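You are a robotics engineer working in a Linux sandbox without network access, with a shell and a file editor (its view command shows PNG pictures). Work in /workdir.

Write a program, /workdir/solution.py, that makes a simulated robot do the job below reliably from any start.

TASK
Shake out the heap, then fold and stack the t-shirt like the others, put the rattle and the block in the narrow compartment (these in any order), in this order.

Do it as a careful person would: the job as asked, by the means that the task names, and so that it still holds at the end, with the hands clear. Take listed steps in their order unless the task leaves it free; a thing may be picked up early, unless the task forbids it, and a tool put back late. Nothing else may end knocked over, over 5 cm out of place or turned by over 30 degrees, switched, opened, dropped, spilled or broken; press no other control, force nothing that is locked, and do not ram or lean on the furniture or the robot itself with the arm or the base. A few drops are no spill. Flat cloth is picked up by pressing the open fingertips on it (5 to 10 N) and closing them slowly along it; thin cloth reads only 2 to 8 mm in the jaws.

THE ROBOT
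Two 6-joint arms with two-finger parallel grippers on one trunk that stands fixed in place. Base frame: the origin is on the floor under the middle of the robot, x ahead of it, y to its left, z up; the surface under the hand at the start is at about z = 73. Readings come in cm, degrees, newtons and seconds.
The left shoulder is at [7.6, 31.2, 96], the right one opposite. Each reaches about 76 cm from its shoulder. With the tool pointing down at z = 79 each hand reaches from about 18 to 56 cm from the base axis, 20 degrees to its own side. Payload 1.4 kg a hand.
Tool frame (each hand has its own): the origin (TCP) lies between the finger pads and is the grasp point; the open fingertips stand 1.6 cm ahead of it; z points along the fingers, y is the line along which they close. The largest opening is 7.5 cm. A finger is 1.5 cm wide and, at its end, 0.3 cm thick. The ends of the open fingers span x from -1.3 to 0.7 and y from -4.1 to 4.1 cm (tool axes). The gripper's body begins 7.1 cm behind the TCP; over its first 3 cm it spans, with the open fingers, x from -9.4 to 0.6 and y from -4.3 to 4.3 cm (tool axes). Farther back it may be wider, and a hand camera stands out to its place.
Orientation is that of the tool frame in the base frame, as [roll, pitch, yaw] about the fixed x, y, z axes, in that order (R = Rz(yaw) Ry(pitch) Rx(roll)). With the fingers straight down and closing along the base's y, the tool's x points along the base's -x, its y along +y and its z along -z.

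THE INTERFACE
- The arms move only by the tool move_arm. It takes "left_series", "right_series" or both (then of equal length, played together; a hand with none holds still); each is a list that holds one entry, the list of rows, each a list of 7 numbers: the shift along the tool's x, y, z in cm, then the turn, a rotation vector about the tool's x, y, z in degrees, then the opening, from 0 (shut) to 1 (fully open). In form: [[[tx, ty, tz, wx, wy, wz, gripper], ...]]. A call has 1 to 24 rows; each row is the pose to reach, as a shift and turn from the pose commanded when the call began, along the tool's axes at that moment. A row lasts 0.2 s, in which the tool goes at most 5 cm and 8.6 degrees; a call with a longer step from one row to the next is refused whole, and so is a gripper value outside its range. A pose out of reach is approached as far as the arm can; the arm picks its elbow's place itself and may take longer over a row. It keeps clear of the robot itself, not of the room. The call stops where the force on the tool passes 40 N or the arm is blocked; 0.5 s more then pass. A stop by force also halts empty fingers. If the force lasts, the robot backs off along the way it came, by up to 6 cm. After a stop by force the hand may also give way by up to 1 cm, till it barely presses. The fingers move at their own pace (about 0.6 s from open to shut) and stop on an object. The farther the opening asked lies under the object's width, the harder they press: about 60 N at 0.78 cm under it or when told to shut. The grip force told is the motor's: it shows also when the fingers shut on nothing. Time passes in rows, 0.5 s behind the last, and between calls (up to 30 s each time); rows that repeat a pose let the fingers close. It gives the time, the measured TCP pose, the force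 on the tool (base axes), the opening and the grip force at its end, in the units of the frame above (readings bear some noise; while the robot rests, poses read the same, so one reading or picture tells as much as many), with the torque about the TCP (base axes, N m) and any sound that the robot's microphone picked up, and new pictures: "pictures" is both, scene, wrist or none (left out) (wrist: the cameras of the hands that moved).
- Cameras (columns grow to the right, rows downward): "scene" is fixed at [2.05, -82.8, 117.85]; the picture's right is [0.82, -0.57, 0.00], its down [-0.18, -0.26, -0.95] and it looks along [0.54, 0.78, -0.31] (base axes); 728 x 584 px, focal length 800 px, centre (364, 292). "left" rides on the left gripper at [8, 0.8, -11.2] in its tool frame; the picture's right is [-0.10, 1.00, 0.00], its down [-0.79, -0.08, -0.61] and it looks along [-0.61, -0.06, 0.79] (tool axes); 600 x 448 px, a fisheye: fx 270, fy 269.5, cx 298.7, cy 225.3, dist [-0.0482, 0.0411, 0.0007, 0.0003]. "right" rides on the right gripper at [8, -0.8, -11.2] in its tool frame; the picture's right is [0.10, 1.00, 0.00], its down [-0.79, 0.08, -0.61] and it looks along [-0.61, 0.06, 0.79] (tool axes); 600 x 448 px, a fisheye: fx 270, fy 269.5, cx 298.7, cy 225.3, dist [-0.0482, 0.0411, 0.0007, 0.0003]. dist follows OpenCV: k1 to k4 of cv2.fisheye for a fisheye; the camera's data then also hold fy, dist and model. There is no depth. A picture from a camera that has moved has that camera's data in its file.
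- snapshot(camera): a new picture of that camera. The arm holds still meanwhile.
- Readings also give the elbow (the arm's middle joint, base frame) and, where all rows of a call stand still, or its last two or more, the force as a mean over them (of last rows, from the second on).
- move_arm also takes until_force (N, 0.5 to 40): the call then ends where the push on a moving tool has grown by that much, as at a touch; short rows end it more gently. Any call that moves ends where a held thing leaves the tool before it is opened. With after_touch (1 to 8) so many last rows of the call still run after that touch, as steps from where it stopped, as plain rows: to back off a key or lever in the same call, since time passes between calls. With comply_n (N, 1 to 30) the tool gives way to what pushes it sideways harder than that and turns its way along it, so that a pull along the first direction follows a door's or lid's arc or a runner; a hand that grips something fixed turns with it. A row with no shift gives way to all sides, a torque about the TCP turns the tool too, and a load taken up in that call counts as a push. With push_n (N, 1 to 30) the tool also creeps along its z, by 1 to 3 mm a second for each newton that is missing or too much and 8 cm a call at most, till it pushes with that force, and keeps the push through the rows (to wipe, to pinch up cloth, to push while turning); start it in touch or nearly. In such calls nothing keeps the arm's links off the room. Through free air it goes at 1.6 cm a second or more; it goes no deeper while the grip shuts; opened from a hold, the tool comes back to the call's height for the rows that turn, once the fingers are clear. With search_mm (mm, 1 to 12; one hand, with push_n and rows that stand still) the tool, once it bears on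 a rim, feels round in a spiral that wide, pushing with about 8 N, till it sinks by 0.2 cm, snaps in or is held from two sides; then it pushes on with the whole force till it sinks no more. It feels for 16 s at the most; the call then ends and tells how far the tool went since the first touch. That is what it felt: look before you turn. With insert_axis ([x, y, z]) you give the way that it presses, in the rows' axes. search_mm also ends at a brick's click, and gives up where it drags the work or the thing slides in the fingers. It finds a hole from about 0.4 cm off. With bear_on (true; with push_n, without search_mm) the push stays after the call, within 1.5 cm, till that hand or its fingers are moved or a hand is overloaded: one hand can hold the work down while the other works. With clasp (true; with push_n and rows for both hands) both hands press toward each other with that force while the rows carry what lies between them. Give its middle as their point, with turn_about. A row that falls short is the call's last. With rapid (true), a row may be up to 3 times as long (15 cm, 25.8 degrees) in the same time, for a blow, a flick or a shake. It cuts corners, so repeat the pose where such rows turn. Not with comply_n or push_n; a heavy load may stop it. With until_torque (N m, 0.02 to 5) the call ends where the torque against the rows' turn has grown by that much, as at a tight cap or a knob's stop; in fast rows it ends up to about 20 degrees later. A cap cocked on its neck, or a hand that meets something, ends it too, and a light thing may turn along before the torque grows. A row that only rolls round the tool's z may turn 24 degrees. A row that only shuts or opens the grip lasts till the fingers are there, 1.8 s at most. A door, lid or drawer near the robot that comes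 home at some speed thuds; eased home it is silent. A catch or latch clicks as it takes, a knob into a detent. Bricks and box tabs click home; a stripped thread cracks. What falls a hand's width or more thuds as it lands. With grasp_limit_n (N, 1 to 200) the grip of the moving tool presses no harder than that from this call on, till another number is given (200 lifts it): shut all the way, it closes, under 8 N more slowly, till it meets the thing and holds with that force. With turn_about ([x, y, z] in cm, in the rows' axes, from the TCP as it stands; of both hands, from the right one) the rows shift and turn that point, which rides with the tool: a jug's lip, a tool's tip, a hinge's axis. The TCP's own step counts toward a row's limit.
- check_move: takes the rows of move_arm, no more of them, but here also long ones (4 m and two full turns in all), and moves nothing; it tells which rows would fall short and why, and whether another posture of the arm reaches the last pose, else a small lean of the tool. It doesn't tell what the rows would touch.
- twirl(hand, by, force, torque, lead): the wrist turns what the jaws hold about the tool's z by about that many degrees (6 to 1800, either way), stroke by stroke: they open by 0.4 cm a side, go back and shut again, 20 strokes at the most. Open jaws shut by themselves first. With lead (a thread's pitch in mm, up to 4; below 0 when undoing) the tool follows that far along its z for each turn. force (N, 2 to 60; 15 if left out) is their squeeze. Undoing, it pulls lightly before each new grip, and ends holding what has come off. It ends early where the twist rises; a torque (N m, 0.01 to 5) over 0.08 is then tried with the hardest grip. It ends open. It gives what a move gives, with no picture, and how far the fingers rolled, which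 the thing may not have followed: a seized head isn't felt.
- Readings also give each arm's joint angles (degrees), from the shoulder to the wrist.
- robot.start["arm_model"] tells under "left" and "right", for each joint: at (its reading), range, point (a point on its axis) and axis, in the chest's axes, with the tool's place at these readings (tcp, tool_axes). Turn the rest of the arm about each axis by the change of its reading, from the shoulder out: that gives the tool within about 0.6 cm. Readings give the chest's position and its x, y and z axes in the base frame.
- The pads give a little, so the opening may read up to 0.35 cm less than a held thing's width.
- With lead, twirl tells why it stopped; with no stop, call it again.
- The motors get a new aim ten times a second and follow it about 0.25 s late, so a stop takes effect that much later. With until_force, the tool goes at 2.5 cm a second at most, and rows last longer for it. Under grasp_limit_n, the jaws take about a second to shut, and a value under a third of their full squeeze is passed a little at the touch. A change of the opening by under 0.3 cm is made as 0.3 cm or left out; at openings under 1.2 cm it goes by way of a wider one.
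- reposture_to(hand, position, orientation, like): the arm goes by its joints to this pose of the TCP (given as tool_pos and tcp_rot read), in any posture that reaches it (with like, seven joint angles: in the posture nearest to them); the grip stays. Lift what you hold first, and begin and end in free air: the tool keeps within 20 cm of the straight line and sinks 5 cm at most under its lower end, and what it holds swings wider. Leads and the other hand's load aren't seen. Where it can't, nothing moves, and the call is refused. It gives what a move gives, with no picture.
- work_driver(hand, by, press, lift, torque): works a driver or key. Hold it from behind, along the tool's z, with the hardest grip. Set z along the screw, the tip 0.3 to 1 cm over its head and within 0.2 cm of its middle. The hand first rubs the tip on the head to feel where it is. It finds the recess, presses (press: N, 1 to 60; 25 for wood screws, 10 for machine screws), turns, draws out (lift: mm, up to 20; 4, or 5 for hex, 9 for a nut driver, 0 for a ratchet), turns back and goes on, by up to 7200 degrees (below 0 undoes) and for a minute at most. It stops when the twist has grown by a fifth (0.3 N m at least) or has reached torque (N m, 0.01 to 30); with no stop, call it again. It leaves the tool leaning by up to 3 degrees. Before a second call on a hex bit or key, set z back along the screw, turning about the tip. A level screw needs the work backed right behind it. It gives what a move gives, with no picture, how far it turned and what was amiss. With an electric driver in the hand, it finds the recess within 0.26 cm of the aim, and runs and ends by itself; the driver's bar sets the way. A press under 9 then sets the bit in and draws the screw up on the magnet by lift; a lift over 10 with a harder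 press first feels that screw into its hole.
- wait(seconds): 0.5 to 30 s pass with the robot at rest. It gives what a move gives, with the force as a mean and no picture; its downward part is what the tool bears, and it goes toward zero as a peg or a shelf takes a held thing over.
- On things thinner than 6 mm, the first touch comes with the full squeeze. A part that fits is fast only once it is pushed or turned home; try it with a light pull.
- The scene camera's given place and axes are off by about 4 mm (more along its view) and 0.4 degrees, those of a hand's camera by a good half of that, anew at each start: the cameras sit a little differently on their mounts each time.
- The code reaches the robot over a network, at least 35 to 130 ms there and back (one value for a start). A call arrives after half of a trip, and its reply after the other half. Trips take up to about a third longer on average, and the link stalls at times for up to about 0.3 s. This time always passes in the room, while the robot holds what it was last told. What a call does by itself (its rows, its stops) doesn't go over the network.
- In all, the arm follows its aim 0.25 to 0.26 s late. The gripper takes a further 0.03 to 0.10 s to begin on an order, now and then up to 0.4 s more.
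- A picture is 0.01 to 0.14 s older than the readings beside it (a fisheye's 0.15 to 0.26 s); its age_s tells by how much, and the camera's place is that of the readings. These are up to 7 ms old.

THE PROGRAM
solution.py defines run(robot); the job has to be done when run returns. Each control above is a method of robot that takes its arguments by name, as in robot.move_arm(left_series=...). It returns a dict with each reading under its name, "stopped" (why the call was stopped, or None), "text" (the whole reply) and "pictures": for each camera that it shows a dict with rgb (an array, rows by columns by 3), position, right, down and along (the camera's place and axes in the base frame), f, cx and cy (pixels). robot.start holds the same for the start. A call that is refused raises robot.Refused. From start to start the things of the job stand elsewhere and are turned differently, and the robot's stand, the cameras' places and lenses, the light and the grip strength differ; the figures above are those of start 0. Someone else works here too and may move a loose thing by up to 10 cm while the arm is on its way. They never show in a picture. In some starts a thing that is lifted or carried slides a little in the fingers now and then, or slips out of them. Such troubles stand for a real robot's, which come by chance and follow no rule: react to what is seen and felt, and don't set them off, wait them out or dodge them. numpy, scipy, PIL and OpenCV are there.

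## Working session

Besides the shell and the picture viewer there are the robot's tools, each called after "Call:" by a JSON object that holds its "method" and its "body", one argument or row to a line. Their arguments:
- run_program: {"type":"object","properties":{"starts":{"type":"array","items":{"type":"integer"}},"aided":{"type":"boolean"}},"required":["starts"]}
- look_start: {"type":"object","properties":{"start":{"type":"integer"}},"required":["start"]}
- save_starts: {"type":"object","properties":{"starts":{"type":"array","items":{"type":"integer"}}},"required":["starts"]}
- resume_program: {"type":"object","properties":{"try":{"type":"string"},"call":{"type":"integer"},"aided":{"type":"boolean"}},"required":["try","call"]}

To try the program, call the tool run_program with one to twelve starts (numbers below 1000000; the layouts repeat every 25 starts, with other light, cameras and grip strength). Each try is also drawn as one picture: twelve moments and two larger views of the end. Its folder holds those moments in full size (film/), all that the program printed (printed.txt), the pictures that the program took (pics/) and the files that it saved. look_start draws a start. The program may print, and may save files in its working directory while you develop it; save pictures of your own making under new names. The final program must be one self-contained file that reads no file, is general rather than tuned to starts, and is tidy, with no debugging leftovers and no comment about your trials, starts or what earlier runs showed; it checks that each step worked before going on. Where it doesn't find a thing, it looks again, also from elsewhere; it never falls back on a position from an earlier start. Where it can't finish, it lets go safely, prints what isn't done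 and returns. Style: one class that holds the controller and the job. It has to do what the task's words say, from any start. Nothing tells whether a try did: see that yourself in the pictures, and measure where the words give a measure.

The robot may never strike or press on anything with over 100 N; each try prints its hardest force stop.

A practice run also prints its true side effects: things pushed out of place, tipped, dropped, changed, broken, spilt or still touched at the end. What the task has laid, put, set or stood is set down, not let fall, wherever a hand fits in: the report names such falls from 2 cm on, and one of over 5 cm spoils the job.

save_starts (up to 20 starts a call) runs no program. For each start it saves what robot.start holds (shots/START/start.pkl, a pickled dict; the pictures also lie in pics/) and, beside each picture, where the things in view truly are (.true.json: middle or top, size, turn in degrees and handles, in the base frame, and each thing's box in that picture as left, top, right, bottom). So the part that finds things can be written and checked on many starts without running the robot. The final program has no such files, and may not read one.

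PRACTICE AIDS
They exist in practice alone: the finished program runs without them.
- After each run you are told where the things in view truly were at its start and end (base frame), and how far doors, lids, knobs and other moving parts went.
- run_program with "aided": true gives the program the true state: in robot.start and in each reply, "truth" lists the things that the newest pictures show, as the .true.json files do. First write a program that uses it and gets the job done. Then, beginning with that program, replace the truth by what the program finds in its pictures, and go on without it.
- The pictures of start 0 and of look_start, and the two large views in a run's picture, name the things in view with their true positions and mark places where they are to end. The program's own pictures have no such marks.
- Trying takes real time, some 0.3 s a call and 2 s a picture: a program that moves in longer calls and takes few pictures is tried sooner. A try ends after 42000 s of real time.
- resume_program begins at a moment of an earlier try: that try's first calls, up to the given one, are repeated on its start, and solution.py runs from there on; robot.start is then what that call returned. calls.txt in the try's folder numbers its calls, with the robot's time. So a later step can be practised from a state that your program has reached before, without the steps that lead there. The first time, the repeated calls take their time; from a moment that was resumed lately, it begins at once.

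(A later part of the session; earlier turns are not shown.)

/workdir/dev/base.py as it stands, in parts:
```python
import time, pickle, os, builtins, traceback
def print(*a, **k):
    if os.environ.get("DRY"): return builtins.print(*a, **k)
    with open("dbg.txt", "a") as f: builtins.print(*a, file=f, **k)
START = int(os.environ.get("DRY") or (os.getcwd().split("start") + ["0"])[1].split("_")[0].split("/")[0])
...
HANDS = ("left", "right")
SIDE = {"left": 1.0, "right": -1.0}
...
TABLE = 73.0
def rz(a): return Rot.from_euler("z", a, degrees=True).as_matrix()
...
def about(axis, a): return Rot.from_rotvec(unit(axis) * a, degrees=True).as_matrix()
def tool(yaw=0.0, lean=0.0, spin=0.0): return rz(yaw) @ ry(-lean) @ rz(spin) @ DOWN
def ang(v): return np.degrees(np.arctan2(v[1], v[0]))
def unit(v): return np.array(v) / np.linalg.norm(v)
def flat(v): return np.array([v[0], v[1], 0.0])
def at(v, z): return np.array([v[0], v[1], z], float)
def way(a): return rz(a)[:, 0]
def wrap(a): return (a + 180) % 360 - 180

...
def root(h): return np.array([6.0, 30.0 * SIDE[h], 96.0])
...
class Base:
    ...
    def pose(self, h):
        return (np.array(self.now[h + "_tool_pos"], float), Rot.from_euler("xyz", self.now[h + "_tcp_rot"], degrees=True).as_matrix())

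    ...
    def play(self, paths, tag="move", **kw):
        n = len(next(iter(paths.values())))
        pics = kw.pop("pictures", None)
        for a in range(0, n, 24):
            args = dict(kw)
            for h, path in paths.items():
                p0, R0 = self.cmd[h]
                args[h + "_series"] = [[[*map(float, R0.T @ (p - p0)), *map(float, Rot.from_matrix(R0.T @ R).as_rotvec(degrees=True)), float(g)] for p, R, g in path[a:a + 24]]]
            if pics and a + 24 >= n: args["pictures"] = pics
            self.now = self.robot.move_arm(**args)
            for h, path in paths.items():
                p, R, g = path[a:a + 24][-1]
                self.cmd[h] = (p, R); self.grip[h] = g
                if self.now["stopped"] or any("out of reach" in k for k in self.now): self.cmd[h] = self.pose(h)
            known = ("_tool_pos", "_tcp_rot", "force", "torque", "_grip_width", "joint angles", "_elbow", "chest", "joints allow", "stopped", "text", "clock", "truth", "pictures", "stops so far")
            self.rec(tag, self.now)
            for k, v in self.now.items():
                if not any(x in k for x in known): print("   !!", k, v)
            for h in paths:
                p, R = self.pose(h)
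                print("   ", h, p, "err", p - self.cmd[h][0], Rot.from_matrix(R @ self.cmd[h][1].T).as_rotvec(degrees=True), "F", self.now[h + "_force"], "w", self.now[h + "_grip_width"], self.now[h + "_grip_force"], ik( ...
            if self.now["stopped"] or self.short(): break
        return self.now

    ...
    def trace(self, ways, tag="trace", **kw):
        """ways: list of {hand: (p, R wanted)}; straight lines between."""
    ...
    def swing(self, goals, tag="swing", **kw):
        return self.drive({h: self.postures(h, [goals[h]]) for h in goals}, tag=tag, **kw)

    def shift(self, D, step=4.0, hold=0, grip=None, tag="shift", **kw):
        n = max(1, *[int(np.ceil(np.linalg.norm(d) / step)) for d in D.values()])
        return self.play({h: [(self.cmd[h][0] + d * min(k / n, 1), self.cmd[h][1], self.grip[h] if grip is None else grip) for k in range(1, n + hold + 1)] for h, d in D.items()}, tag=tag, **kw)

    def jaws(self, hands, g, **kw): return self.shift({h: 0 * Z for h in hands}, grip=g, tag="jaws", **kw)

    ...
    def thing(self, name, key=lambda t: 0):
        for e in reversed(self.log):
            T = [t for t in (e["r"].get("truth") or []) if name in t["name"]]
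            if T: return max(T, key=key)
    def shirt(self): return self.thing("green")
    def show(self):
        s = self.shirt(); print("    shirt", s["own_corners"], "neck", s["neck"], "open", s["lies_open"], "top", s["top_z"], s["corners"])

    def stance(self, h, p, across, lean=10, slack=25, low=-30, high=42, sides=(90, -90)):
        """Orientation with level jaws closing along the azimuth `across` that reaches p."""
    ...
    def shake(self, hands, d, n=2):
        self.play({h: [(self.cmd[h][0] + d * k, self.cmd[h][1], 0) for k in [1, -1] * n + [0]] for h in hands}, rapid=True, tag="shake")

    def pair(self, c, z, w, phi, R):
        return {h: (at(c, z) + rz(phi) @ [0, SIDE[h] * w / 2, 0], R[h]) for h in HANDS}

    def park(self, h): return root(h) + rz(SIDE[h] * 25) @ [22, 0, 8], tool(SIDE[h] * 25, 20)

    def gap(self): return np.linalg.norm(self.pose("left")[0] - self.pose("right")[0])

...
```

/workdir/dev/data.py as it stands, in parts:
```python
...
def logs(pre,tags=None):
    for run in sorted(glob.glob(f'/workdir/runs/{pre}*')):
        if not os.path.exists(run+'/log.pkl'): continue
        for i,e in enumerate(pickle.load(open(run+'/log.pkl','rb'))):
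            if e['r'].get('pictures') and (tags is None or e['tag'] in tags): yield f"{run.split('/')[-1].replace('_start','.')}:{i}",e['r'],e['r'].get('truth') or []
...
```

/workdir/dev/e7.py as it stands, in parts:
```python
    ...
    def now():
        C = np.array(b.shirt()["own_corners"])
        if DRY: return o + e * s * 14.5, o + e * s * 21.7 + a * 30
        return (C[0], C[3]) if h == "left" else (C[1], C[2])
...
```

View /tmp/v.png

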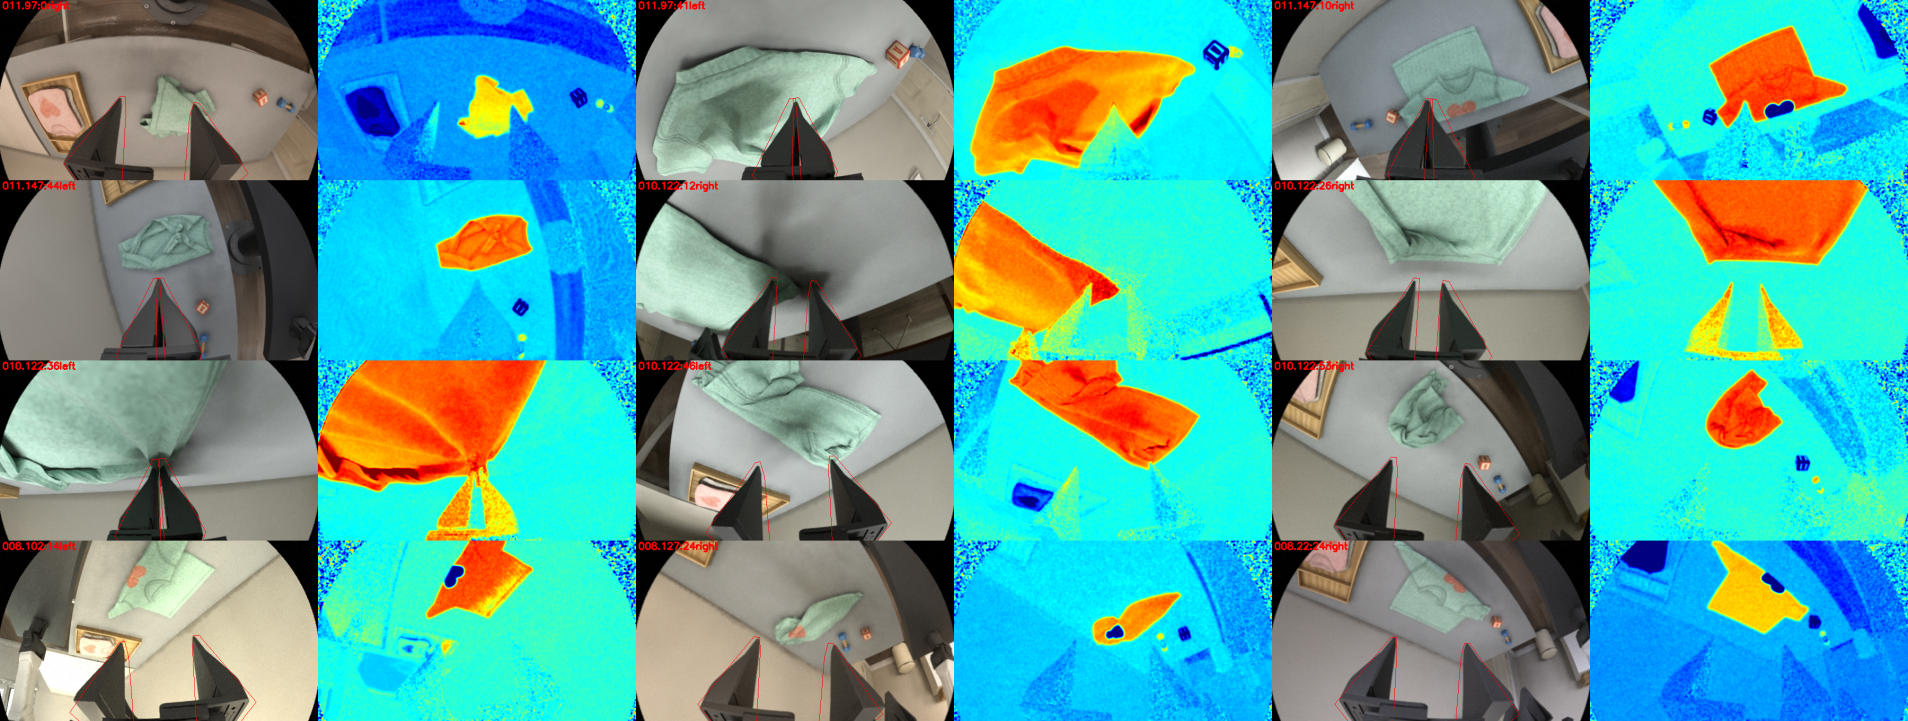

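```bash
cd /workdir/dev; cat > vis.py <<'E'

PX = 5.0
ORIGIN = np.array([-20.0, -100.0])
GRID = (np.stack(np.meshgrid(np.arange(600), np.arange(900), indexing="ij"), -1) / PX + ORIGIN).astype(np.float32)
def project(pic, X):
    v = (X - np.float32(pic["position"])) @ np.float32([pic["right"], pic["down"], pic["along"]]).T
    off = np.hypot(v[..., 0], v[..., 1]) + 1e-6; t = np.arctan2(off, v[..., 2]); k = pic["dist"]; t2 = t * t
    d = t * (1 + t2 * (k[0] + t2 * (k[1] + t2 * (k[2] + t2 * k[3])))) / off
    return np.stack([pic["cx"] + pic["f"] * d * v[..., 0], pic["cy"] + pic["fy"] * d * v[..., 1]], -1).astype(np.float32)
def points(mask): return np.c_[GRID[mask > 0], np.zeros(np.count_nonzero(mask))]
def disc(r): return cv2.getStructuringElement(cv2.MORPH_ELLIPSE, (2 * r + 1,) * 2)
def commonest(v, lo, hi):
    n, edges = np.histogram(v, 60, (lo, hi)); k = np.convolve(n, np.hanning(9), "same").argmax()
    return (edges[k] + edges[k + 1]) / 2
def free_view(pic, p, R, width):
    free = np.zeros(pic["rgb"].shape[:2], np.uint8); cv2.circle(free, (299, 225), 292, 1, -1); free[296:, 100:500] = 0
    for s in (1, -1):
        X = [[x, s * (width / 2 + y), z] for xs, ys, z in (((-1.5, .9), (-.3, .7), 1.9), ((-9.6, .8), (-.3, 3), -7.1)) for x in xs for y in ys]
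        cv2.fillConvexPoly(free, cv2.convexHull(project(pic, p + np.array(X) @ R.T).astype(np.int32)), 0)
    return free
def see(now, h, z=73.5, level=None):
    pic = now["pictures"][h]; p = np.array(now[h + "_tool_pos"]); R = Rot.from_euler("xyz", now[h + "_tcp_rot"], degrees=True).as_matrix()
    free = free_view(pic, p, R, now[h + "_grip_width"])
    L = np.log(cv2.GaussianBlur(pic["rgb"].astype(np.float32), (0, 0), 1.0) + 6)
    red, blue = L[..., 0] - L[..., 1], L[..., 2] - L[..., 1]; green = -.62 * red - .38 * blue
    lit = (free > 0) & (L[..., 1] > np.percentile(L[..., 1][free > 0], 90) - .9)
    g0 = commonest(green[lit], -.15, .075) if level is None else commonest(green[lit], level - .07, level + .06)
    grey = lit & (np.abs(green - g0) < .02); r0, b0 = np.median(red[grey]), np.median(blue[grey])
    uv = project(pic, np.dstack([GRID, np.full(GRID.shape[:2], z, np.float32)]))
    lay = lambda a: cv2.remap(a.astype(np.float32), uv, None, cv2.INTER_LINEAR)
    seen = lay(free) > .99
    cloth = seen & (lay(green - g0) > .07) & (lay(red - r0) < -.02) & (lay(blue - b0) < .2)
    cloth = cv2.morphologyEx(cloth.astype(np.uint8), cv2.MORPH_OPEN, disc(1))
    C = cv2.findContours(cloth, cv2.RETR_EXTERNAL, cv2.CHAIN_APPROX_NONE)[0]; cloth[:] = 0
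    if C:
        most = max(map(cv2.contourArea, C))
        cv2.drawContours(cloth, [c for c in C if cv2.contourArea(c) > .15 * most], -1, 1, -1)
    return dict(cloth=cloth, seen=seen, level=g0, rgb=cv2.remap(pic["rgb"], uv, None, cv2.INTER_LINEAR), base=(g0, r0, b0))
def slip(before, after, p, reach=4.0, span=9.0):
    """How far the outline round p lies, in the view `after`, from where the view `before` has it."""
    i, j = np.round((p[:2] - ORIGIN) * PX).astype(int); n, m = int(span * PX), int(reach * PX)
    sign = lambda v, n: np.pad((v["cloth"] * 2.0 - 1) * v["seen"], n)[i:i + 2 * n + 1, j:j + 2 * n + 1].astype(np.float32)
    bell = np.hanning(2 * n + 1); bell = np.outer(bell, bell).astype(np.float32)
    a, b = sign(before, n) * bell, sign(after, n + m)
    wrong = (cv2.matchTemplate(np.abs(b), np.abs(a), cv2.TM_CCORR) - cv2.matchTemplate(b, a, cv2.TM_CCORR)) / 2 / PX ** 2
    d = np.stack(np.meshgrid(*[np.arange(-m, m + 1) / PX] * 2, indexing="ij"), -1)
    k = np.unravel_index((wrong + .1 * (d ** 2).sum(2)).argmin(), wrong.shape)
    return flat(d[k]), wrong[k]
E
cat > seg.py <<'E'
import sys,time; from data import *
exec(open('base.py').read().replace('def print','def _p')); exec(open('vis.py').read())
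import collections; D=collections.defaultdict(list)
for pre,tags in (('011',None),('010',None),('008',('view','start')),('007',('view','start'))):
    for n,r,T in logs(pre,tags):
        for h in ('left','right'):
            if h in r['pictures'] and h+'_tool_pos' in r:
                t=time.time();v=see(r,h);t=time.time()-t; D[n.split(':')[0]+h[0]].append(v['level'])
for k,v in D.items():
    if np.ptp(v)>.035 or abs(np.median(v))>.04: print(k,(np.array(v)*100).round().astype(int))
print(t,len(D))
E
python seg.py
```

```text
011.197l [4 4 4]
010.197l [4 4 4 4 4 4 4 4 4 4 4 4 4 4 4 4 4 4 4 4]
0.02492380142211914 72
```

```bash
cd /workdir/dev; ls vis.py; cat > e8.py <<'E'

DRY = os.environ.get("DRY")
def box(o, a, w, y0, y1, z=73): return [at(o + a * y + np.cross(a, Z) * x, z) for x in (-w, w) for y in (y0, y1)]
def tip(R): return R @ [-0.3, 0, 1.6]
def extreme(P, d, band=.5):
    t = P @ unit(d); c = P[t > t.max() - band].mean(0)
    return c + unit(d) * (t.max() - c @ unit(d))
def fake(o, a, half):
    e = np.cross(a, Z); half = np.array(half, float); X = [o + e * x + a * y for x, y in np.r_[half, half[::-1] * [-1, 1]]]
    m = np.zeros(GRID.shape[:2], np.uint8); cv2.fillPoly(m, [((np.array(X)[:, :2] - ORIGIN) * PX)[:, ::-1].astype(np.int32)], 1)
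    return dict(cloth=m, seen=m >= 0)
def survey(b, h, o, a, w, y0, y1, half, z=73.5):
    b.survey(h, box(o, a, w, y0, y1))
    return fake(o, a, half) if DRY else see(b.now, h, z)

def pinch(b, P, R, G, ref, z=73.5, force=8.0, up=6, pictures=None):
    T = {h: at(P[h], TABLE + .2) - tip(R[h]) for h in P}
    b.swing({h: (T[h] + up * Z, R[h]) if h in P else b.park(h) for h in HANDS if h in P or np.linalg.norm(b.cmd[h][0] - b.park(h)[0]) > 2}, grip=G, hold=1, pictures="wrist", tag="above")
    D = {}
    for h in P:
        d, wrong = (0 * Z, 0) if DRY else slip(ref, see(b.now, h, z), P[h]); print("    slip", h, d, round(wrong, 1))
        D[h] = d; T[h] = T[h] + d
    deep = {h: min(2.2, force / 12 * (np.linalg.norm(flat(T[h] - root(h))) / 33) ** 1.6) for h in P}
    R = {h: b.cmd[h][1] for h in P}
    b.play({h: [(T[h] + z * Z - D[h] * (z > 2) * .4, R[h], b.grip[h]) for z in (up * .6, 1.5, .8, .4, 0, -.4, -deep[h] * .7, -deep[h])] for h in P}, pictures=pictures, tag="down")
    b.jaws(P, 0, pictures=pictures)
    if min(b.now[h + "_grip_width"] for h in P) < .08: raise Exception("missed")
    return D

def open_by_cuffs(b, y0, x0):
    s = b.shirt(); c = flat(s["centre"]); a = ang(np.array(s["neck"]) - c) + 23
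    s3 = c + rz(a) @ [-7.2, 6.8, 75]; s2 = c + rz(a) @ [4.0, -9.3, 75]
    b.pinch(dict(left=s3, right=s2), dict(left=b.stance("left", s3, a + 130, 0), right=tool(a + 85, 30)), dict(left=.45, right=.6), force=5, up=7)
    R = dict(left=tool(10, 10), right=tool(60, 10)); H = dict(left=tool(-20, 65, 30), right=tool(5, 65, 55))
    P = lambda x, z, w, R=R: b.pair([x0 + x, y0], z, w, 0, R)
    b.trace([P(0, 95, 26), P(0, 110, 38, H), P(0, 110, 45.5, H)]); w = b.gap()
    b.shake(HANDS, way(0) * 4)
    b.trace([P(18, 104, w), P(14, 93, w), P(-1, 78, w), P(-10, 75.6, w)], step=3.5)
    b.jaws(HANDS, .5)
    b.trace([P(-10, 78, w + 4), P(-10, 86, w + 5)])

def open_by_hem(b, k, y0, x0):
    a = way(180); e = way(90)
    V = survey(b, "right", flat([x0 + 14, y0]), a, 18, -2, 26, [(14.5, 0), (14.5, 25)]); X = points(V["cloth"])
    C = {h: extreme(X, SIDE[h] * e * .7 - a) for h in HANDS}
    e = unit(C["left"] - C["right"]); a = np.cross(Z, e)
    P = {h: at(C[h] - SIDE[h] * e * .8 + a * 1.5, 75) for h in HANDS}
    R = {h: b.stance(h, P[h], ang(e)) for h in HANDS}
    D = pinch(b, P, R, .5, V); xh = np.mean([C[h][0] + D[h][0] for h in HANDS])
    P = lambda x, z, w, R=R: b.pair([x, y0], z, w, 0, R)
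    H = {h: tool(-SIDE[h] * 20, 60, SIDE[h] * 20) for h in HANDS}
    W = ([P(xh - 10, 104, 26.5), P(xh - 30, 106.5, 27, H)], [P(xh - 14, 96, 26.5), P(xh - 32, 98, 27), P(xh - 35, 109.5, 27, H)], [P(xh - 10, 98, 26.5), P(xh - 21, 106, 27, H)])[k % 3]
    b.trace([P(xh - 2, 86, 26.5)] + W, hold=1, pictures="scene"); b.show()
    x, _, z = b.cmd["left"][0]
    w = min(27, b.gap() + .3); E = {h: b.stance(h, P(x0 + 17, 75, w)[h][0], 90) for h in HANDS}
    b.trace([P(x + 14, z, w, H), P(x0 + 11, 92, w), P(x0 + 15, 80, w, E), P(x0 + 17, 75.4, w, E)] if 0 else
            [P(x + 12, z, w, H), P(x0 + 9, 90, w), P(x0 + 15, 80, w, E), P(x0 + 17, 75.4, w, E)], step=3.5)
    b.jaws(HANDS, .4)
    b.trace([P(x0 + 17, 78, w + 3, E), P(x0 + 13, 86, w + 6, E)])
E
echo
```

```text
vis.py
```

```bash
cd /workdir/dev; python - <<'E'
s=open('e8.py').read()
s=s.replace("b.trace([P(18, 104, w), P(14, 93, w), P(-1, 78, w), P(-10, 75.6, w)], step=3.5)","b.trace([P(21, 102, w), P(16, 92, w), P(2, 78.5, w), P(-7, 75.4, w)], step=3.5)").replace("P(-10, 78, w + 4), P(-10, 86, w + 5)","P(-7, 78, w + 4), P(-7, 86, w + 5)")
i=s.index("    W = ([P(xh - 10"); j=s.index("    b.jaws(HANDS, .4)")
s=s[:i]+'''    b.trace([P(xh - 2, 86, 26.5), P(xh - 14, 96, 26.5), P(xh - 32, 98, 27), P(24, 110, 27, H)], hold=1); b.show()
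    w = min(27, b.gap() + .3); E = {h: b.stance(h, P(x0 + 17, 75, w)[h][0], 90) for h in HANDS}
    b.trace([P(34, 107, w, H), P(x0 + 6, 90, w), P(x0 + 14, 80, w, E), P(x0 + 17, 75.4, w, E)], step=3.5)
'''+s[j:]
s+='''
def arc(b, moves, height, tilt, back=(2.5, 1), opening=.3):
    """moves: hand -> where the fingertips go."""
    start = {h: (at(b.cmd[h][0] + tip(b.cmd[h][1]), 73.5), b.cmd[h][1]) for h in moves}; ways = []
    u = unit(flat(sum(moves[h] - start[h][0] for h in moves)))
    for t in np.linspace(0, np.pi, 9)[1:]:
        ways.append({})
        for h, (p0, R) in start.items():
            Rt = about(np.cross(Z, u), tilt * t / np.pi) @ R
            ways[-1][h] = (p0 + (moves[h] - p0) * (1 - np.cos(t)) / 2 + height * np.sin(t) * Z - tip(Rt), Rt)
    b.trace(ways, step=2.8, pictures="wrist")
    b.jaws(moves, opening)
    b.trace([{h: (b.cmd[h][0] + u * x + z * Z, b.cmd[h][1]) for h in moves} for x, z in (back, (back[0] + 2, 4), (back[0] + 2, 9))], step=3); b.show()

def open_flap(b, k, y0, x0):
    survey(b, "right", flat([x0 + 16, y0]), way(180), 18, -2, 26, [(14.5, 0), (14.5, 25)])
    s = b.shirt(); C = np.array(s["own_corners"]); o = flat(C[:2].mean(0)); n = flat(s["neck"]); e = unit(flat(C[0] - C[1]))
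    if DRY: o, n, e = flat([x0 + 16, y0]), flat([x0 + 5, y0]), way(90)
    a = np.cross(Z, e); kind = k % 3; end = o + a * 37.6
    X = (dict(left=9.0, right=-9.0), dict(right=-6.2), dict(right=0))[kind]; down = (1.4, .3, 2.0)[kind]
    P = {h: at(n + e * x + a * down, 75) for h, x in X.items()}
    R = {h: b.stance(h, P[h], ang(a) + np.sign(x) * 15, 35 if kind == 0 else 10, sides=(SIDE[h] * 90,), slack=30) for h, x in X.items()}
    b.pinch(P, R, (.45, .45, .7)[kind], pictures="wrist", force=(2, 5)[k // 6])
    arc(b, {h: at(end + e * x - a * (down - .5), 74.6) for h, x in X.items()}, 9, 0)

def fold(b, h, V, m, t, c, height, tilt, g=.5, z1=75.0, sweep=2.5, z=73.5):
    """m: the cloth point under the inner fingertip; it travels to t. c: inward normal of the edge."""
    p0 = at(m - c * g * 3.75, 75)
    D = pinch(b, {h: p0}, {h: b.stance(h, p0, ang(c), slack=30)}, g, V, z)
    arc(b, {h: at(t + D[h], z1)}, height, tilt, (sweep, 1))

FLAT = [(14.6, 0), (14.7, 22.7), (20, 22.8), (22, 30.3), (4.8, 38.5)]
def frame(X, o, a):
    for _ in range(2):
        e = np.cross(a, Z); x, y = (X - o) @ e, (X - o) @ a; y0 = np.percentile(y[np.abs(x) < 8], .7)
        ys = y0 + np.arange(4, 19.0); mid = [(x[np.abs(y - v) < .5].max() + x[np.abs(y - v) < .5].min()) / 2 for v in ys]
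        k, c = np.polyfit(ys - y0, mid, 1); o, a = o + a * y0 + e * c, unit(a + e * k)
    return o, a, np.cross(a, Z)

def job(b):
    k = START // 25
    y0, x0 = -4, 47; b.wall = (way(0), 77)
    open_by_cuffs(b, y0, x0)
    try: open_flap(b, k, y0, x0)
    except Exception: print("FLAP MISSED", traceback.format_exc()[-80:]); b.shift({h: 8 * Z * (b.cmd[h][0][2] < 80) for h in HANDS})
    o, a = flat([x0 + 16, y0]), way(180)
    V = survey(b, "right", o, a, 20, 0, 39, FLAT)
    if b.shirt()["lies_open"] < .85 and not DRY:
        print("HEM LAY"); open_by_hem(b, k, y0, x0); V = survey(b, "right", o, a, 20, 0, 39, FLAT)
    X = points(V["cloth"]); o, a, e = frame(X, o, a); print("frame", o, ang(a), ((X - o) @ a).max())
    for h in ("right", "left"):
        s = SIDE[h]; n = unit(s * e * .97 - a * .26); S = X[((X - o) @ a > 19) & (s * (X - o) @ e > 12)]
        m = extreme(S, n, 2.5) - n * 3.0; x, y = s * (m - o) @ e, (m - o) @ a; print("    sleeve", x, y)
        fold(b, h, V, m, o + e * s * (18.4 - x) + a * (y + (.5, -1.5)[k % 2]), -n, .8 * (x - 9.2), 50, z1=75.2 + .6 * (h == "left"))
    V = survey(b, "right", o, a, 17, 0, 39, [(7, 0), (13.5, 3), (8, 16), (9, 37)]); X = points(V["cloth"])
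    for h in ("right", "left"):
        s = SIDE[h]; S = X[(X - o) @ a < 14]; C = extreme(S, s * e - a * .45)
        side = unit(o + a * 22 + e * s * 3.5 - C); inw = -s * np.cross(side, Z); print("    corner", s * (C - o) @ e, (C - o) @ a)
        fold(b, h, V, C + side * 1.8 + inw * 2.8, o + a * 1.5 + e * s * (1.2, 3.0)[k // 3 % 2], inw, 5, 50, z1=75 + .6 * (h == "left"), sweep=1.5)
    V = survey(b, "right", o, a, 14, 0, 39, [(6.5, 0), (9, 37)], 74); X = points(V["cloth"])
    y = (X - o) @ a; n = X[y > y.max() - 6].mean(0); m = X[y < y.min() + 4].mean(0); a = unit(n - m); e = np.cross(a, Z)
    m, n = extreme(X, -a, 4), extreme(X, a, 6); h = "right"
    if np.linalg.norm(flat(m - root(h))) > 54:
        c = unit(a + e * .7)
    else: c = a
    fold(b, h, V, m + a * 1.5 + c * 2.6, n - a * 6, c, 13, 60, g=.7, z1=76.5, z=74)
    V = survey(b, h, o, a, 14, 14, 39, [(8.5, 18), (9, 37)], 74.5); X = points(V["cloth"])
    m = extreme(X, -a, 5)
    R = tool(ang(-e), 0); hold = np.array([-.6, 0, .6])
    G = lambda p, R: {h: (p - R @ hold, R)}
    p = m + a * 1.6
    pinch(b, {h: at(p + R @ ([-.3, 0, 1.6] - hold), 75)}, {h: R}, 1.0, V, 74.5, up=8, force=6, pictures="wrist")
    b.trace([G(at(p + a * 4, 85), R), G(at(p + a * 10, 98), R)], step=3)
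    pile = b.thing("compartment"); f = way(pile["yaw"] + 90); c = flat(pile["top"]) - 17.8 * f
    R = tool(ang(f) - 90, 0); T = lambda t: about(np.cross(f, Z), t) @ R
    b.trace([G(at(c + f * 11, 99), T(10))], step=3, hold=3, pictures="scene"); b.show()
    t = (35, 65)[k // 2 % 2]
    b.trace([G(at(c + f * 8, 95), T(15)), G(at(c - f * 1, 89), T(.7 * t)), G(at(c - f * 6, 83.5), T(t)), G(at(c - f * 8, 80.7), T(t))], step=2.5, pictures="both"); b.show()
    b.jaws([h], .4)
    p, R = b.cmd[h]
    b.trace([{h: (p - f * 5 + Z, R)}, {h: (p - f * 6 + 11 * Z, R)}], step=3)
    b.survey(h, box(c, f, 13, -13, 13, 78), "both")
'''
open('e8.py','w').write(s)
E
cat base.py vis.py e8.py > ../solution.py; for s in 22 47 297; do python dry.py $s | grep -E "IK|Error|line|FLAP|sleeve|corner|frame"; done;  python dry.py 22 | grep clock | tail -1
```

```text
frame [62.8 -3.9  0. ] -179.4270645804795 38.4725036374328
    sleeve 18.000303622521525 27.25550295465376
    sleeve 18.389868466100637 26.931096005923777
    corner 13.626199720257805 3.1601523344704474
    corner 13.376694845479939 3.09537952424943
frame [62.8 -3.9  0. ] -179.4270645804795 38.4725036374328
    sleeve 18.000303622521525 27.25550295465376
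    sleeve 18.389868466100637 26.931096005923777
    corner 13.626199720257805 3.1601523344704474
    corner 13.376694845479939 3.09537952424943
frame [62.8 -3.9  0. ] -179.4270645804795 38.4725036374328
    sleeve 18.000303622521525 27.25550295465376
    sleeve 18.389868466100637 26.931096005923777
    corner 13.626199720257805 3.1601523344704474
    corner 13.376694845479939 3.09537952424943
59 view wall 1.6 clock 138.0 stop None
```

```bash
cd /workdir/dev; python - <<'E'
s=open('e8.py').read()
s=s.replace("back=(2.5, 1), opening=.3):","back=(2.5, 1), turn=0, opening=.3):").replace("tilt * t / np.pi) @ R\n","tilt * t / np.pi) @ rz(turn * t / np.pi) @ R\n")
s=s.replace("sweep=2.5, z=73.5):","sweep=2.5, z=73.5, turn=0):").replace("tilt, (sweep, 1))","tilt, (sweep, 1), turn)")
s=s.replace("sweep=1.5)","sweep=1.5, turn=wrap(ang(a) - ang(side)))")
open('e8.py','w').write(s)
E
cat base.py vis.py e8.py > ../solution.py; for s in 22 47 297; do python dry.py $s | grep -E "IK|Error|line|FLAP"; done
```

```text
(no output)
```

Call:
{"method": "run_program", "body": {
  "starts": [22,47,72,97,122,147,172,197,222,247,272,297],
  "aided": true
}}

```text
start 22: the program ran to its end; ended at 46 s after 21 calls; force stops 0; side effects: none; picture: runs/012_start22/film.png
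truly, at the start (base frame, cm): green baby t-shirt middle [47.1, -4.9, 75.3], its own corners (two of the hem, then the upper outer ends) [[38.0, -4.9, 73.2], [43.6, -12.1, 74.5], [50.6, -14.7, 74.1], [45.9, 5.8, 73.1]], the middle of its top edge [56.8, -10.5, 74.5], 24% lying open; rattle middle [40.8, 39.3, 74.6], turned -101.0 degrees; narrow compartment top [65.1, -43.4, 73.6], turned -87.0 degrees; block middle [38.9, 22.0, 74.9], turned -47.0 degrees; folded baby t-shirt middle [47.4, -44.8, 76.6], turned -86.0 degrees; folded baby t-shirt middle [48.0, -44.1, 74.6], turned -88.0 degrees
truly, at the end (base frame, cm): green baby t-shirt middle [33.8, -3.6, 74.0], its own corners (two of the hem, then the upper outer ends) [[53.8, -1.5, 74.1], [34.8, -16.5, 74.5], [32.0, -23.0, 73.3], [35.9, 10.9, 75.8]], the middle of its top edge [23.8, -2.4, 70.1], 55% lying open; rattle middle [40.8, 39.3, 74.6], turned -101.0 degrees; narrow compartment top [65.1, -43.4, 73.6], turned -87.0 degrees; block middle [38.5, 23.4, 74.9], turned -46.0 degrees; folded baby t-shirt middle [48.0, -44.1, 74.6], turned -88.0 degrees; wooden gift tray middle [52.3, -44.1, 74.3], turned -87.0 degrees; folded baby t-shirt middle [47.4, -44.8, 76.6], turned -86.0 degrees
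truly, parts that move: light switch rocker turns from -7 (shut) to 7 (open) degrees: -7 at the start, -7 to -7 on the way, -7 at the end
EXC     return self._answer()
           ~~~~~~~~~~~~^^
Refused: row 1 steps farther than a row can; nothing moved

start 47: the program ran to its end; ended at 70 s after 28 calls; force stops 0; side effects: baby tee is still touched; picture: runs/012_start47/film.png
truly, at the start (base frame, cm): green baby t-shirt middle [47.1, -4.9, 75.3], its own corners (two of the hem, then the upper outer ends) [[38.0, -4.8, 73.2], [43.6, -12.1, 74.5], [50.6, -14.7, 74.1], [45.9, 5.8, 73.1]], the middle of its top edge [56.9, -10.5, 74.5], 24% lying open; rattle middle [40.7, 39.3, 74.6], turned -101.0 degrees; narrow compartment top [65.1, -43.3, 73.6], turned -87.0 degrees; block middle [38.9, 22.0, 74.9], turned -47.0 degrees
truly, at the end (base frame, cm): green baby t-shirt middle [48.1, -3.8, 73.7], its own corners (two of the hem, then the upper outer ends) [[63.2, -17.8, 74.6], [43.2, -21.8, 73.1], [24.4, -5.4, 73.0], [65.7, 8.6, 75.3]], the middle of its top edge [43.3, 6.2, 75.3], 75% lying open; rattle middle [40.7, 39.3, 74.6], turned -101.0 degrees; narrow compartment top [65.1, -43.3, 73.6], turned -87.0 degrees; block middle [38.5, 23.2, 74.9], turned -48.0 degrees; folded baby t-shirt middle [48.0, -44.1, 74.6], turned -88.0 degrees; folded baby t-shirt middle [47.4, -44.7, 76.6], turned -85.0 degrees; wooden gift tray middle [52.3, -44.1, 74.3], turned -87.0 degrees
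truly, parts that move: light switch rocker turns from -7 (shut) to 7 (open) degrees: -7 at the start, -7 to -7 on the way, -7 at the end
EXC  line 326, in pinch
    if min(b.now[h + "_grip_width"] for h in P) < .08: raise Exception("missed")
                                                       ^^^^^^^^^^^^^^^^^^^^^^^^^
Exception: missed

start 72: the program ran to its end; ended at 43 s after 21 calls; force stops 0; side effects: none; picture: runs/012_start72/film.png
truly, at the start (base frame, cm): green baby t-shirt middle [47.1, -4.9, 75.3], its own corners (two of the hem, then the upper outer ends) [[38.0, -4.8, 73.2], [43.6, -12.1, 74.5], [50.6, -14.7, 74.1], [45.9, 5.8, 73.1]], the middle of its top edge [56.9, -10.5, 74.5], 24% lying open; rattle middle [40.7, 39.3, 74.6], turned -101.0 degrees; narrow compartment top [65.1, -43.3, 73.6], turned -87.0 degrees; block middle [38.9, 22.0, 74.9], turned -47.0 degrees
truly, at the end (base frame, cm): green baby t-shirt middle [35.5, 1.0, 74.2], its own corners (two of the hem, then the upper outer ends) [[46.3, -2.6, 73.4], [40.1, -5.7, 73.8], [39.1, -13.7, 74.3], [44.5, 11.5, 73.9]], the middle of its top edge [24.3, 0.9, 76.0], 44% lying open; rattle middle [40.7, 39.3, 74.6], turned -101.0 degrees; narrow compartment top [65.1, -43.3, 73.6], turned -87.0 degrees; block middle [38.5, 23.0, 74.9], turned -44.0 degrees; light switch rocker middle [78.5, 42.0, 114.3], turned to -7.0 degrees (shut -7.0, open 7.0)
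truly, parts that move: light switch rocker turns from -7 (shut) to 7 (open) degrees: -7 at the start, -7 to -7 on the way, -7 at the end
EXC     return self._answer()
           ~~~~~~~~~~~~^^
Refused: row 1 steps farther than a row can; nothing moved

start 97: the program ran to its end; ended at 54 s after 21 calls; force stops 0; side effects: none; picture: runs/012_start97/film.png
truly, at the start (base frame, cm): green baby t-shirt middle [47.1, -4.9, 75.3], its own corners (two of the hem, then the upper outer ends) [[38.0, -4.9, 73.2], [43.6, -12.1, 74.5], [50.6, -14.7, 74.1], [45.9, 5.8, 73.1]], the middle of its top edge [56.8, -10.5, 74.5], 24% lying open; rattle middle [40.8, 39.3, 74.6], turned -101.0 degrees; narrow compartment top [65.1, -43.4, 73.6], turned -87.0 degrees; block middle [38.9, 22.0, 74.9], turned -47.0 degrees; folded baby t-shirt middle [47.4, -44.8, 76.6], turned -86.0 degrees; folded baby t-shirt middle [48.0, -44.1, 74.6], turned -88.0 degrees
truly, at the end (base frame, cm): green baby t-shirt middle [32.4, -1.8, 73.5], its own corners (two of the hem, then the upper outer ends) [[53.0, 0.6, 73.9], [33.5, -17.0, 74.1], [31.4, -19.8, 73.3], [35.0, 10.9, 75.7]], the middle of its top edge [24.1, -0.1, 66.2], 53% lying open; rattle middle [40.8, 39.3, 74.6], turned -101.0 degrees; narrow compartment top [65.1, -43.4, 73.6], turned -87.0 degrees; block middle [38.5, 23.2, 74.9], turned -47.0 degrees; folded baby t-shirt middle [48.0, -44.1, 74.6], turned -88.0 degrees; wooden gift tray middle [52.3, -44.1, 74.3], turned -87.0 degrees; folded baby t-shirt middle [47.4, -44.8, 76.6], turned -86.0 degrees
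truly, parts that move: light switch rocker turns from -7 (shut) to 7 (open) degrees: -7 at the start, -7 to -7 on the way, -7 at the end
EXC     return self._answer()
           ~~~~~~~~~~~~^^
Refused: row 1 steps farther than a row can; nothing moved

start 122: the program ran to its end; ended at 119 s after 47 calls; force stops 0; side effects: none; picture: runs/012_start122/film.png
truly, at the start (base frame, cm): green baby t-shirt middle [47.1, -4.9, 75.3], its own corners (two of the hem, then the upper outer ends) [[38.0, -4.8, 73.2], [43.6, -12.1, 74.5], [50.6, -14.7, 74.1], [45.9, 5.8, 73.1]], the middle of its top edge [56.9, -10.5, 74.5], 24% lying open; rattle middle [40.7, 39.3, 74.6], turned -101.0 degrees; narrow compartment top [65.1, -43.3, 73.6], turned -87.0 degrees; block middle [38.9, 22.0, 74.9], turned -47.0 degrees; folded baby t-shirt middle [47.4, -44.7, 76.6], turned -85.0 degrees; folded baby t-shirt middle [48.0, -44.1, 74.6], turned -88.0 degrees
truly, at the end (base frame, cm): green baby t-shirt middle [49.3, -3.3, 73.8], its own corners (two of the hem, then the upper outer ends) [[64.6, 11.0, 73.8], [68.1, -5.9, 76.4], [38.3, -1.3, 75.0], [44.8, -2.2, 75.1]], the middle of its top edge [31.8, -5.2, 73.2], 54% lying open; rattle middle [40.7, 39.3, 74.6], turned -101.0 degrees; narrow compartment top [65.1, -43.3, 73.6], turned -87.0 degrees; block middle [38.5, 23.1, 74.9], turned -47.0 degrees; folded baby t-shirt middle [47.4, -44.7, 76.6], turned -85.0 degrees; folded baby t-shirt middle [48.0, -44.1, 74.6], turned -88.0 degrees; wooden gift tray middle [52.3, -44.1, 74.3], turned -87.0 degrees
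truly, parts that move: light switch rocker turns from -7 (shut) to 7 (open) degrees: -7 at the start, -7 to -7 on the way, -7 at the end
EXC  line 326, in pinch
    if min(b.now[h + "_grip_width"] for h in P) < .08: raise Exception("missed")
                                                       ^^^^^^^^^^^^^^^^^^^^^^^^^
Exception: missed

start 147: the program ran to its end; ended at 107 s after 47 calls; force stops 0; side effects: none; picture: runs/012_start147/film.png
truly, at the start (base frame, cm): green baby t-shirt middle [47.1, -4.9, 75.3], its own corners (two of the hem, then the upper outer ends) [[38.0, -4.8, 73.2], [43.6, -12.1, 74.5], [50.6, -14.7, 74.1], [45.9, 5.8, 73.1]], the middle of its top edge [56.9, -10.5, 74.5], 24% lying open; rattle middle [40.7, 39.3, 74.6], turned -101.0 degrees; narrow compartment top [65.1, -43.3, 73.6], turned -87.0 degrees; block middle [38.9, 22.0, 74.9], turned -47.0 degrees; folded baby t-shirt middle [47.4, -44.7, 76.6], turned -85.0 degrees; folded baby t-shirt middle [48.0, -44.1, 74.6], turned -88.0 degrees; wooden gift tray middle [52.3, -44.1, 74.3], turned -87.0 degrees
truly, at the end (base frame, cm): green baby t-shirt middle [49.2, -3.8, 73.9], its own corners (two of the hem, then the upper outer ends) [[69.5, 4.3, 74.5], [68.2, -6.8, 75.2], [42.1, -10.5, 75.7], [45.2, 4.0, 75.9]], the middle of its top edge [31.3, -4.1, 73.2], 52% lying open; rattle middle [40.7, 39.3, 74.6], turned -101.0 degrees; narrow compartment top [65.1, -43.3, 73.6], turned -87.0 degrees; block middle [38.4, 23.3, 74.9], turned -48.0 degrees; folded baby t-shirt middle [47.4, -44.7, 76.6], turned -85.0 degrees; folded baby t-shirt middle [48.0, -44.1, 74.6], turned -88.0 degrees; wooden gift tray middle [52.3, -44.1,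 74.3], turned -87.0 degrees
truly, parts that move: light switch rocker turns from -7 (shut) to 7 (open) degrees: -7 at the start, -7 to -7 on the way, -7 at the end
EXC  line 326, in pinch
    if min(b.now[h + "_grip_width"] for h in P) < .08: raise Exception("missed")
                                                       ^^^^^^^^^^^^^^^^^^^^^^^^^
Exception: missed

start 172: the program ran to its end; ended at 46 s after 21 calls; force stops 0; side effects: none; picture: runs/012_start172/film.png
truly, at the start (base frame, cm): green baby t-shirt middle [47.1, -4.9, 75.3], its own corners (two of the hem, then the upper outer ends) [[38.0, -4.8, 73.2], [43.6, -12.1, 74.5], [50.6, -14.7, 74.1], [45.9, 5.8, 73.1]], the middle of its top edge [56.9, -10.5, 74.5], 24% lying open; rattle middle [40.7, 39.3, 74.6], turned -101.0 degrees; narrow compartment top [65.1, -43.3, 73.6], turned -87.0 degrees; block middle [38.9, 22.0, 74.9], turned -47.0 degrees
truly, at the end (base frame, cm): green baby t-shirt middle [32.8, -2.6, 74.1], its own corners (two of the hem, then the upper outer ends) [[53.2, 0.6, 74.0], [33.3, -17.6, 75.2], [32.2, -20.8, 73.5], [34.8, 12.4, 75.7]], the middle of its top edge [28.7, -0.1, 76.6], 53% lying open; rattle middle [40.7, 39.3, 74.6], turned -101.0 degrees; narrow compartment top [65.1, -43.3, 73.6], turned -87.0 degrees; block middle [38.5, 23.3, 74.9], turned -49.0 degrees; folded baby t-shirt middle [48.0, -44.1, 74.6], turned -88.0 degrees; folded baby t-shirt middle [47.4, -44.7, 76.6], turned -85.0 degrees; wooden gift tray middle [52.3, -44.1, 74.3], turned -87.0 degrees
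truly, parts that move: light switch rocker turns from -7 (shut) to 7 (open) degrees: -7 at the start, -7 to -7 on the way, -7 at the end
EXC     return self._answer()
           ~~~~~~~~~~~~^^
Refused: row 1 steps farther than a row can; nothing moved

start 197: the program ran to its end; ended at 115 s after 47 calls; force stops 0; side effects: none; picture: runs/012_start197/film.png
truly, at the start (base frame, cm): green baby t-shirt middle [47.1, -4.9, 75.3], its own corners (two of the hem, then the upper outer ends) [[38.0, -4.9, 73.2], [43.6, -12.1, 74.5], [50.6, -14.7, 74.1], [45.9, 5.8, 73.1]], the middle of its top edge [56.8, -10.5, 74.5], 24% lying open; rattle middle [40.8, 39.3, 74.6], turned -101.0 degrees; narrow compartment top [65.1, -43.4, 73.6], turned -87.0 degrees; block middle [38.9, 22.0, 74.9], turned -47.0 degrees; folded baby t-shirt middle [47.4, -44.8, 76.6], turned -86.0 degrees; folded baby t-shirt middle [48.0, -44.1, 74.6], turned -88.0 degrees
truly, at the end (base frame, cm): green baby t-shirt middle [47.8, -3.4, 74.0], its own corners (two of the hem, then the upper outer ends) [[62.1, -7.4, 74.8], [47.5, -8.4, 73.9], [24.3, -3.5, 73.8], [64.0, 7.1, 73.5]], the middle of its top edge [43.2, -0.9, 75.3], 56% lying open; rattle middle [40.8, 39.3, 74.6], turned -101.0 degrees; narrow compartment top [65.1, -43.4, 73.6], turned -87.0 degrees; block middle [38.5, 23.2, 74.9], turned -48.0 degrees; folded baby t-shirt middle [47.4, -44.8, 76.6], turned -86.0 degrees; folded baby t-shirt middle [48.0, -44.1, 74.6], turned -88.0 degrees; wooden gift tray middle [52.3, -44.1, 74.3], turned -87.0 degrees
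truly, parts that move: light switch rocker turns from -7 (shut) to 7 (open) degrees: -7 at the start, -7 to -7 on the way, -7 at the end
EXC  line 326, in pinch
    if min(b.now[h + "_grip_width"] for h in P) < .08: raise Exception("missed")
                                                       ^^^^^^^^^^^^^^^^^^^^^^^^^
Exception: missed

start 222: the program ran to its end; ended at 47 s after 21 calls; force stops 0; side effects: none; picture: runs/012_start222/film.png
truly, at the start (base frame, cm): green baby t-shirt middle [47.1, -4.9, 75.3], its own corners (two of the hem, then the upper outer ends) [[38.0, -4.9, 73.2], [43.6, -12.1, 74.5], [50.6, -14.7, 74.1], [45.9, 5.8, 73.1]], the middle of its top edge [56.8, -10.5, 74.5], 24% lying open; rattle middle [40.8, 39.3, 74.6], turned -101.0 degrees; narrow compartment top [65.1, -43.4, 73.6], turned -87.0 degrees; block middle [38.9, 22.0, 74.9], turned -47.0 degrees; folded baby t-shirt middle [47.4, -44.8, 76.6], turned -86.0 degrees; folded baby t-shirt middle [48.0, -44.1, 74.6], turned -88.0 degrees
truly, at the end (base frame, cm): green baby t-shirt middle [36.3, -1.6, 74.2], its own corners (two of the hem, then the upper outer ends) [[47.3, -2.4, 73.9], [40.1, -7.1, 73.8], [40.8, -16.5, 74.5], [44.8, 9.3, 74.6]], the middle of its top edge [24.7, -2.8, 76.3], 44% lying open; rattle middle [40.8, 39.3, 74.6], turned -101.0 degrees; narrow compartment top [65.1, -43.4, 73.6], turned -87.0 degrees; block middle [38.4, 23.5, 74.9], turned -44.0 degrees
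truly, parts that move: light switch rocker turns from -7 (shut) to 7 (open) degrees: -7 at the start, -7 to -7 on the way, -7 at the end
EXC     return self._answer()
           ~~~~~~~~~~~~^^
Refused: row 1 steps farther than a row can; nothing moved

start 247: the program ran to its end; ended at 48 s after 21 calls; force stops 0; side effects: none; picture: runs/012_start247/film.png
truly, at the start (base frame, cm): green baby t-shirt middle [47.1, -4.9, 75.3], its own corners (two of the hem, then the upper outer ends) [[38.0, -4.9, 73.2], [43.6, -12.1, 74.5], [50.6, -14.7, 74.1], [45.9, 5.8, 73.1]], the middle of its top edge [56.8, -10.5, 74.5], 24% lying open; rattle middle [40.8, 39.3, 74.6], turned -101.0 degrees; narrow compartment top [65.1, -43.4, 73.6], turned -87.0 degrees; block middle [38.9, 22.0, 74.9], turned -47.0 degrees; folded baby t-shirt middle [47.4, -44.8, 76.6], turned -86.0 degrees; folded baby t-shirt middle [48.0, -44.1, 74.6], turned -88.0 degrees
truly, at the end (base frame, cm): green baby t-shirt middle [33.4, -1.9, 73.9], its own corners (two of the hem, then the upper outer ends) [[53.5, -0.4, 73.5], [33.5, -15.3, 74.6], [30.7, -21.5, 73.4], [36.2, 14.1, 75.1]], the middle of its top edge [24.6, -0.1, 71.1], 54% lying open; rattle middle [40.8, 39.3, 74.6], turned -101.0 degrees; narrow compartment top [65.1, -43.4, 73.6], turned -87.0 degrees; block middle [38.5, 23.3, 74.9], turned -49.0 degrees; folded baby t-shirt middle [48.0, -44.1, 74.6], turned -88.0 degrees; wooden gift tray middle [52.3, -44.1, 74.3], turned -87.0 degrees; folded baby t-shirt middle [47.4, -44.8, 76.6], turned -86.0 degrees
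truly, parts that move: light switch rocker turns from -7 (shut) to 7 (open) degrees: -7 at the start, -7 to -7 on the way, -7 at the end
EXC     return self._answer()
           ~~~~~~~~~~~~^^
Refused: row 1 steps farther than a row can; nothing moved

start 272: the program ran to its end; ended at 113 s after 47 calls; force stops 0; side effects: none; picture: runs/012_start272/film.png
truly, at the start (base frame, cm): green baby t-shirt middle [47.1, -4.9, 75.3], its own corners (two of the hem, then the upper outer ends) [[38.0, -4.9, 73.2], [43.6, -12.1, 74.5], [50.6, -14.7, 74.1], [45.9, 5.8, 73.1]], the middle of its top edge [56.8, -10.5, 74.5], 24% lying open; rattle middle [40.8, 39.3, 74.6], turned -101.0 degrees; narrow compartment top [65.1, -43.4, 73.6], turned -87.0 degrees; block middle [38.9, 22.0, 74.9], turned -47.0 degrees; folded baby t-shirt middle [47.4, -44.8, 76.6], turned -86.0 degrees; folded baby t-shirt middle [48.0, -44.1, 74.6], turned -88.0 degrees
truly, at the end (base frame, cm): green baby t-shirt middle [49.6, -2.6, 73.8], its own corners (two of the hem, then the upper outer ends) [[65.9, -11.5, 73.9], [47.7, -12.3, 73.6], [26.0, -4.2, 73.4], [66.4, 10.6, 74.0]], the middle of its top edge [44.0, 11.6, 73.4], 68% lying open; rattle middle [40.8, 39.3, 74.6], turned -101.0 degrees; narrow compartment top [65.1, -43.4, 73.6], turned -87.0 degrees; block middle [38.4, 23.5, 74.9], turned -49.0 degrees; folded baby t-shirt middle [47.4, -44.8, 76.6], turned -86.0 degrees; folded baby t-shirt middle [48.0, -44.1, 74.6], turned -88.0 degrees; wooden gift tray middle [52.3, -44.1, 74.3], turned -87.0 degrees
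truly, parts that move: light switch rocker turns from -7 (shut) to 7 (open) degrees: -7 at the start, -7 to -7 on the way, -7 at the end
EXC  line 326, in pinch
    if min(b.now[h + "_grip_width"] for h in P) < .08: raise Exception("missed")
                                                       ^^^^^^^^^^^^^^^^^^^^^^^^^
Exception: missed

start 297: the program ran to its end; ended at 170 s after 69 calls; force stops 0; side effects: none; picture: runs/012_start297/film.png
truly, at the start (base frame, cm): green baby t-shirt middle [47.1, -4.9, 75.3], its own corners (two of the hem, then the upper outer ends) [[38.0, -4.9, 73.2], [43.6, -12.1, 74.5], [50.6, -14.7, 74.1], [45.9, 5.8, 73.1]], the middle of its top edge [56.8, -10.5, 74.5], 24% lying open; rattle middle [40.8, 39.3, 74.6], turned -101.0 degrees; narrow compartment top [65.1, -43.4, 73.6], turned -87.0 degrees; block middle [38.9, 22.0, 74.9], turned -47.0 degrees
truly, at the end (base frame, cm): green baby t-shirt middle [53.4, -37.2, 78.2], its own corners (two of the hem, then the upper outer ends) [[61.1, -25.0, 74.1], [53.8, -27.4, 74.1], [51.9, -29.1, 76.0], [54.2, -46.8, 77.8]], the middle of its top edge [44.2, -39.3, 78.3], 34% lying open; rattle middle [40.8, 39.3, 74.6], turned -101.0 degrees; narrow compartment top [65.1, -43.4, 73.6], turned -87.0 degrees; block middle [38.5, 23.2, 74.9], turned -48.0 degrees; folded baby t-shirt middle [47.4, -44.8, 76.6], turned -86.0 degrees; folded baby t-shirt middle [48.0, -44.1, 74.6], turned -88.0 degrees; wooden gift tray middle [52.3, -44.1, 74.3], turned -87.0 degrees
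truly, parts that move: light switch rocker turns from -7 (shut) to 7 (open) degrees: -7 at the start, -7 to -7 on the way, -7 at the end
```

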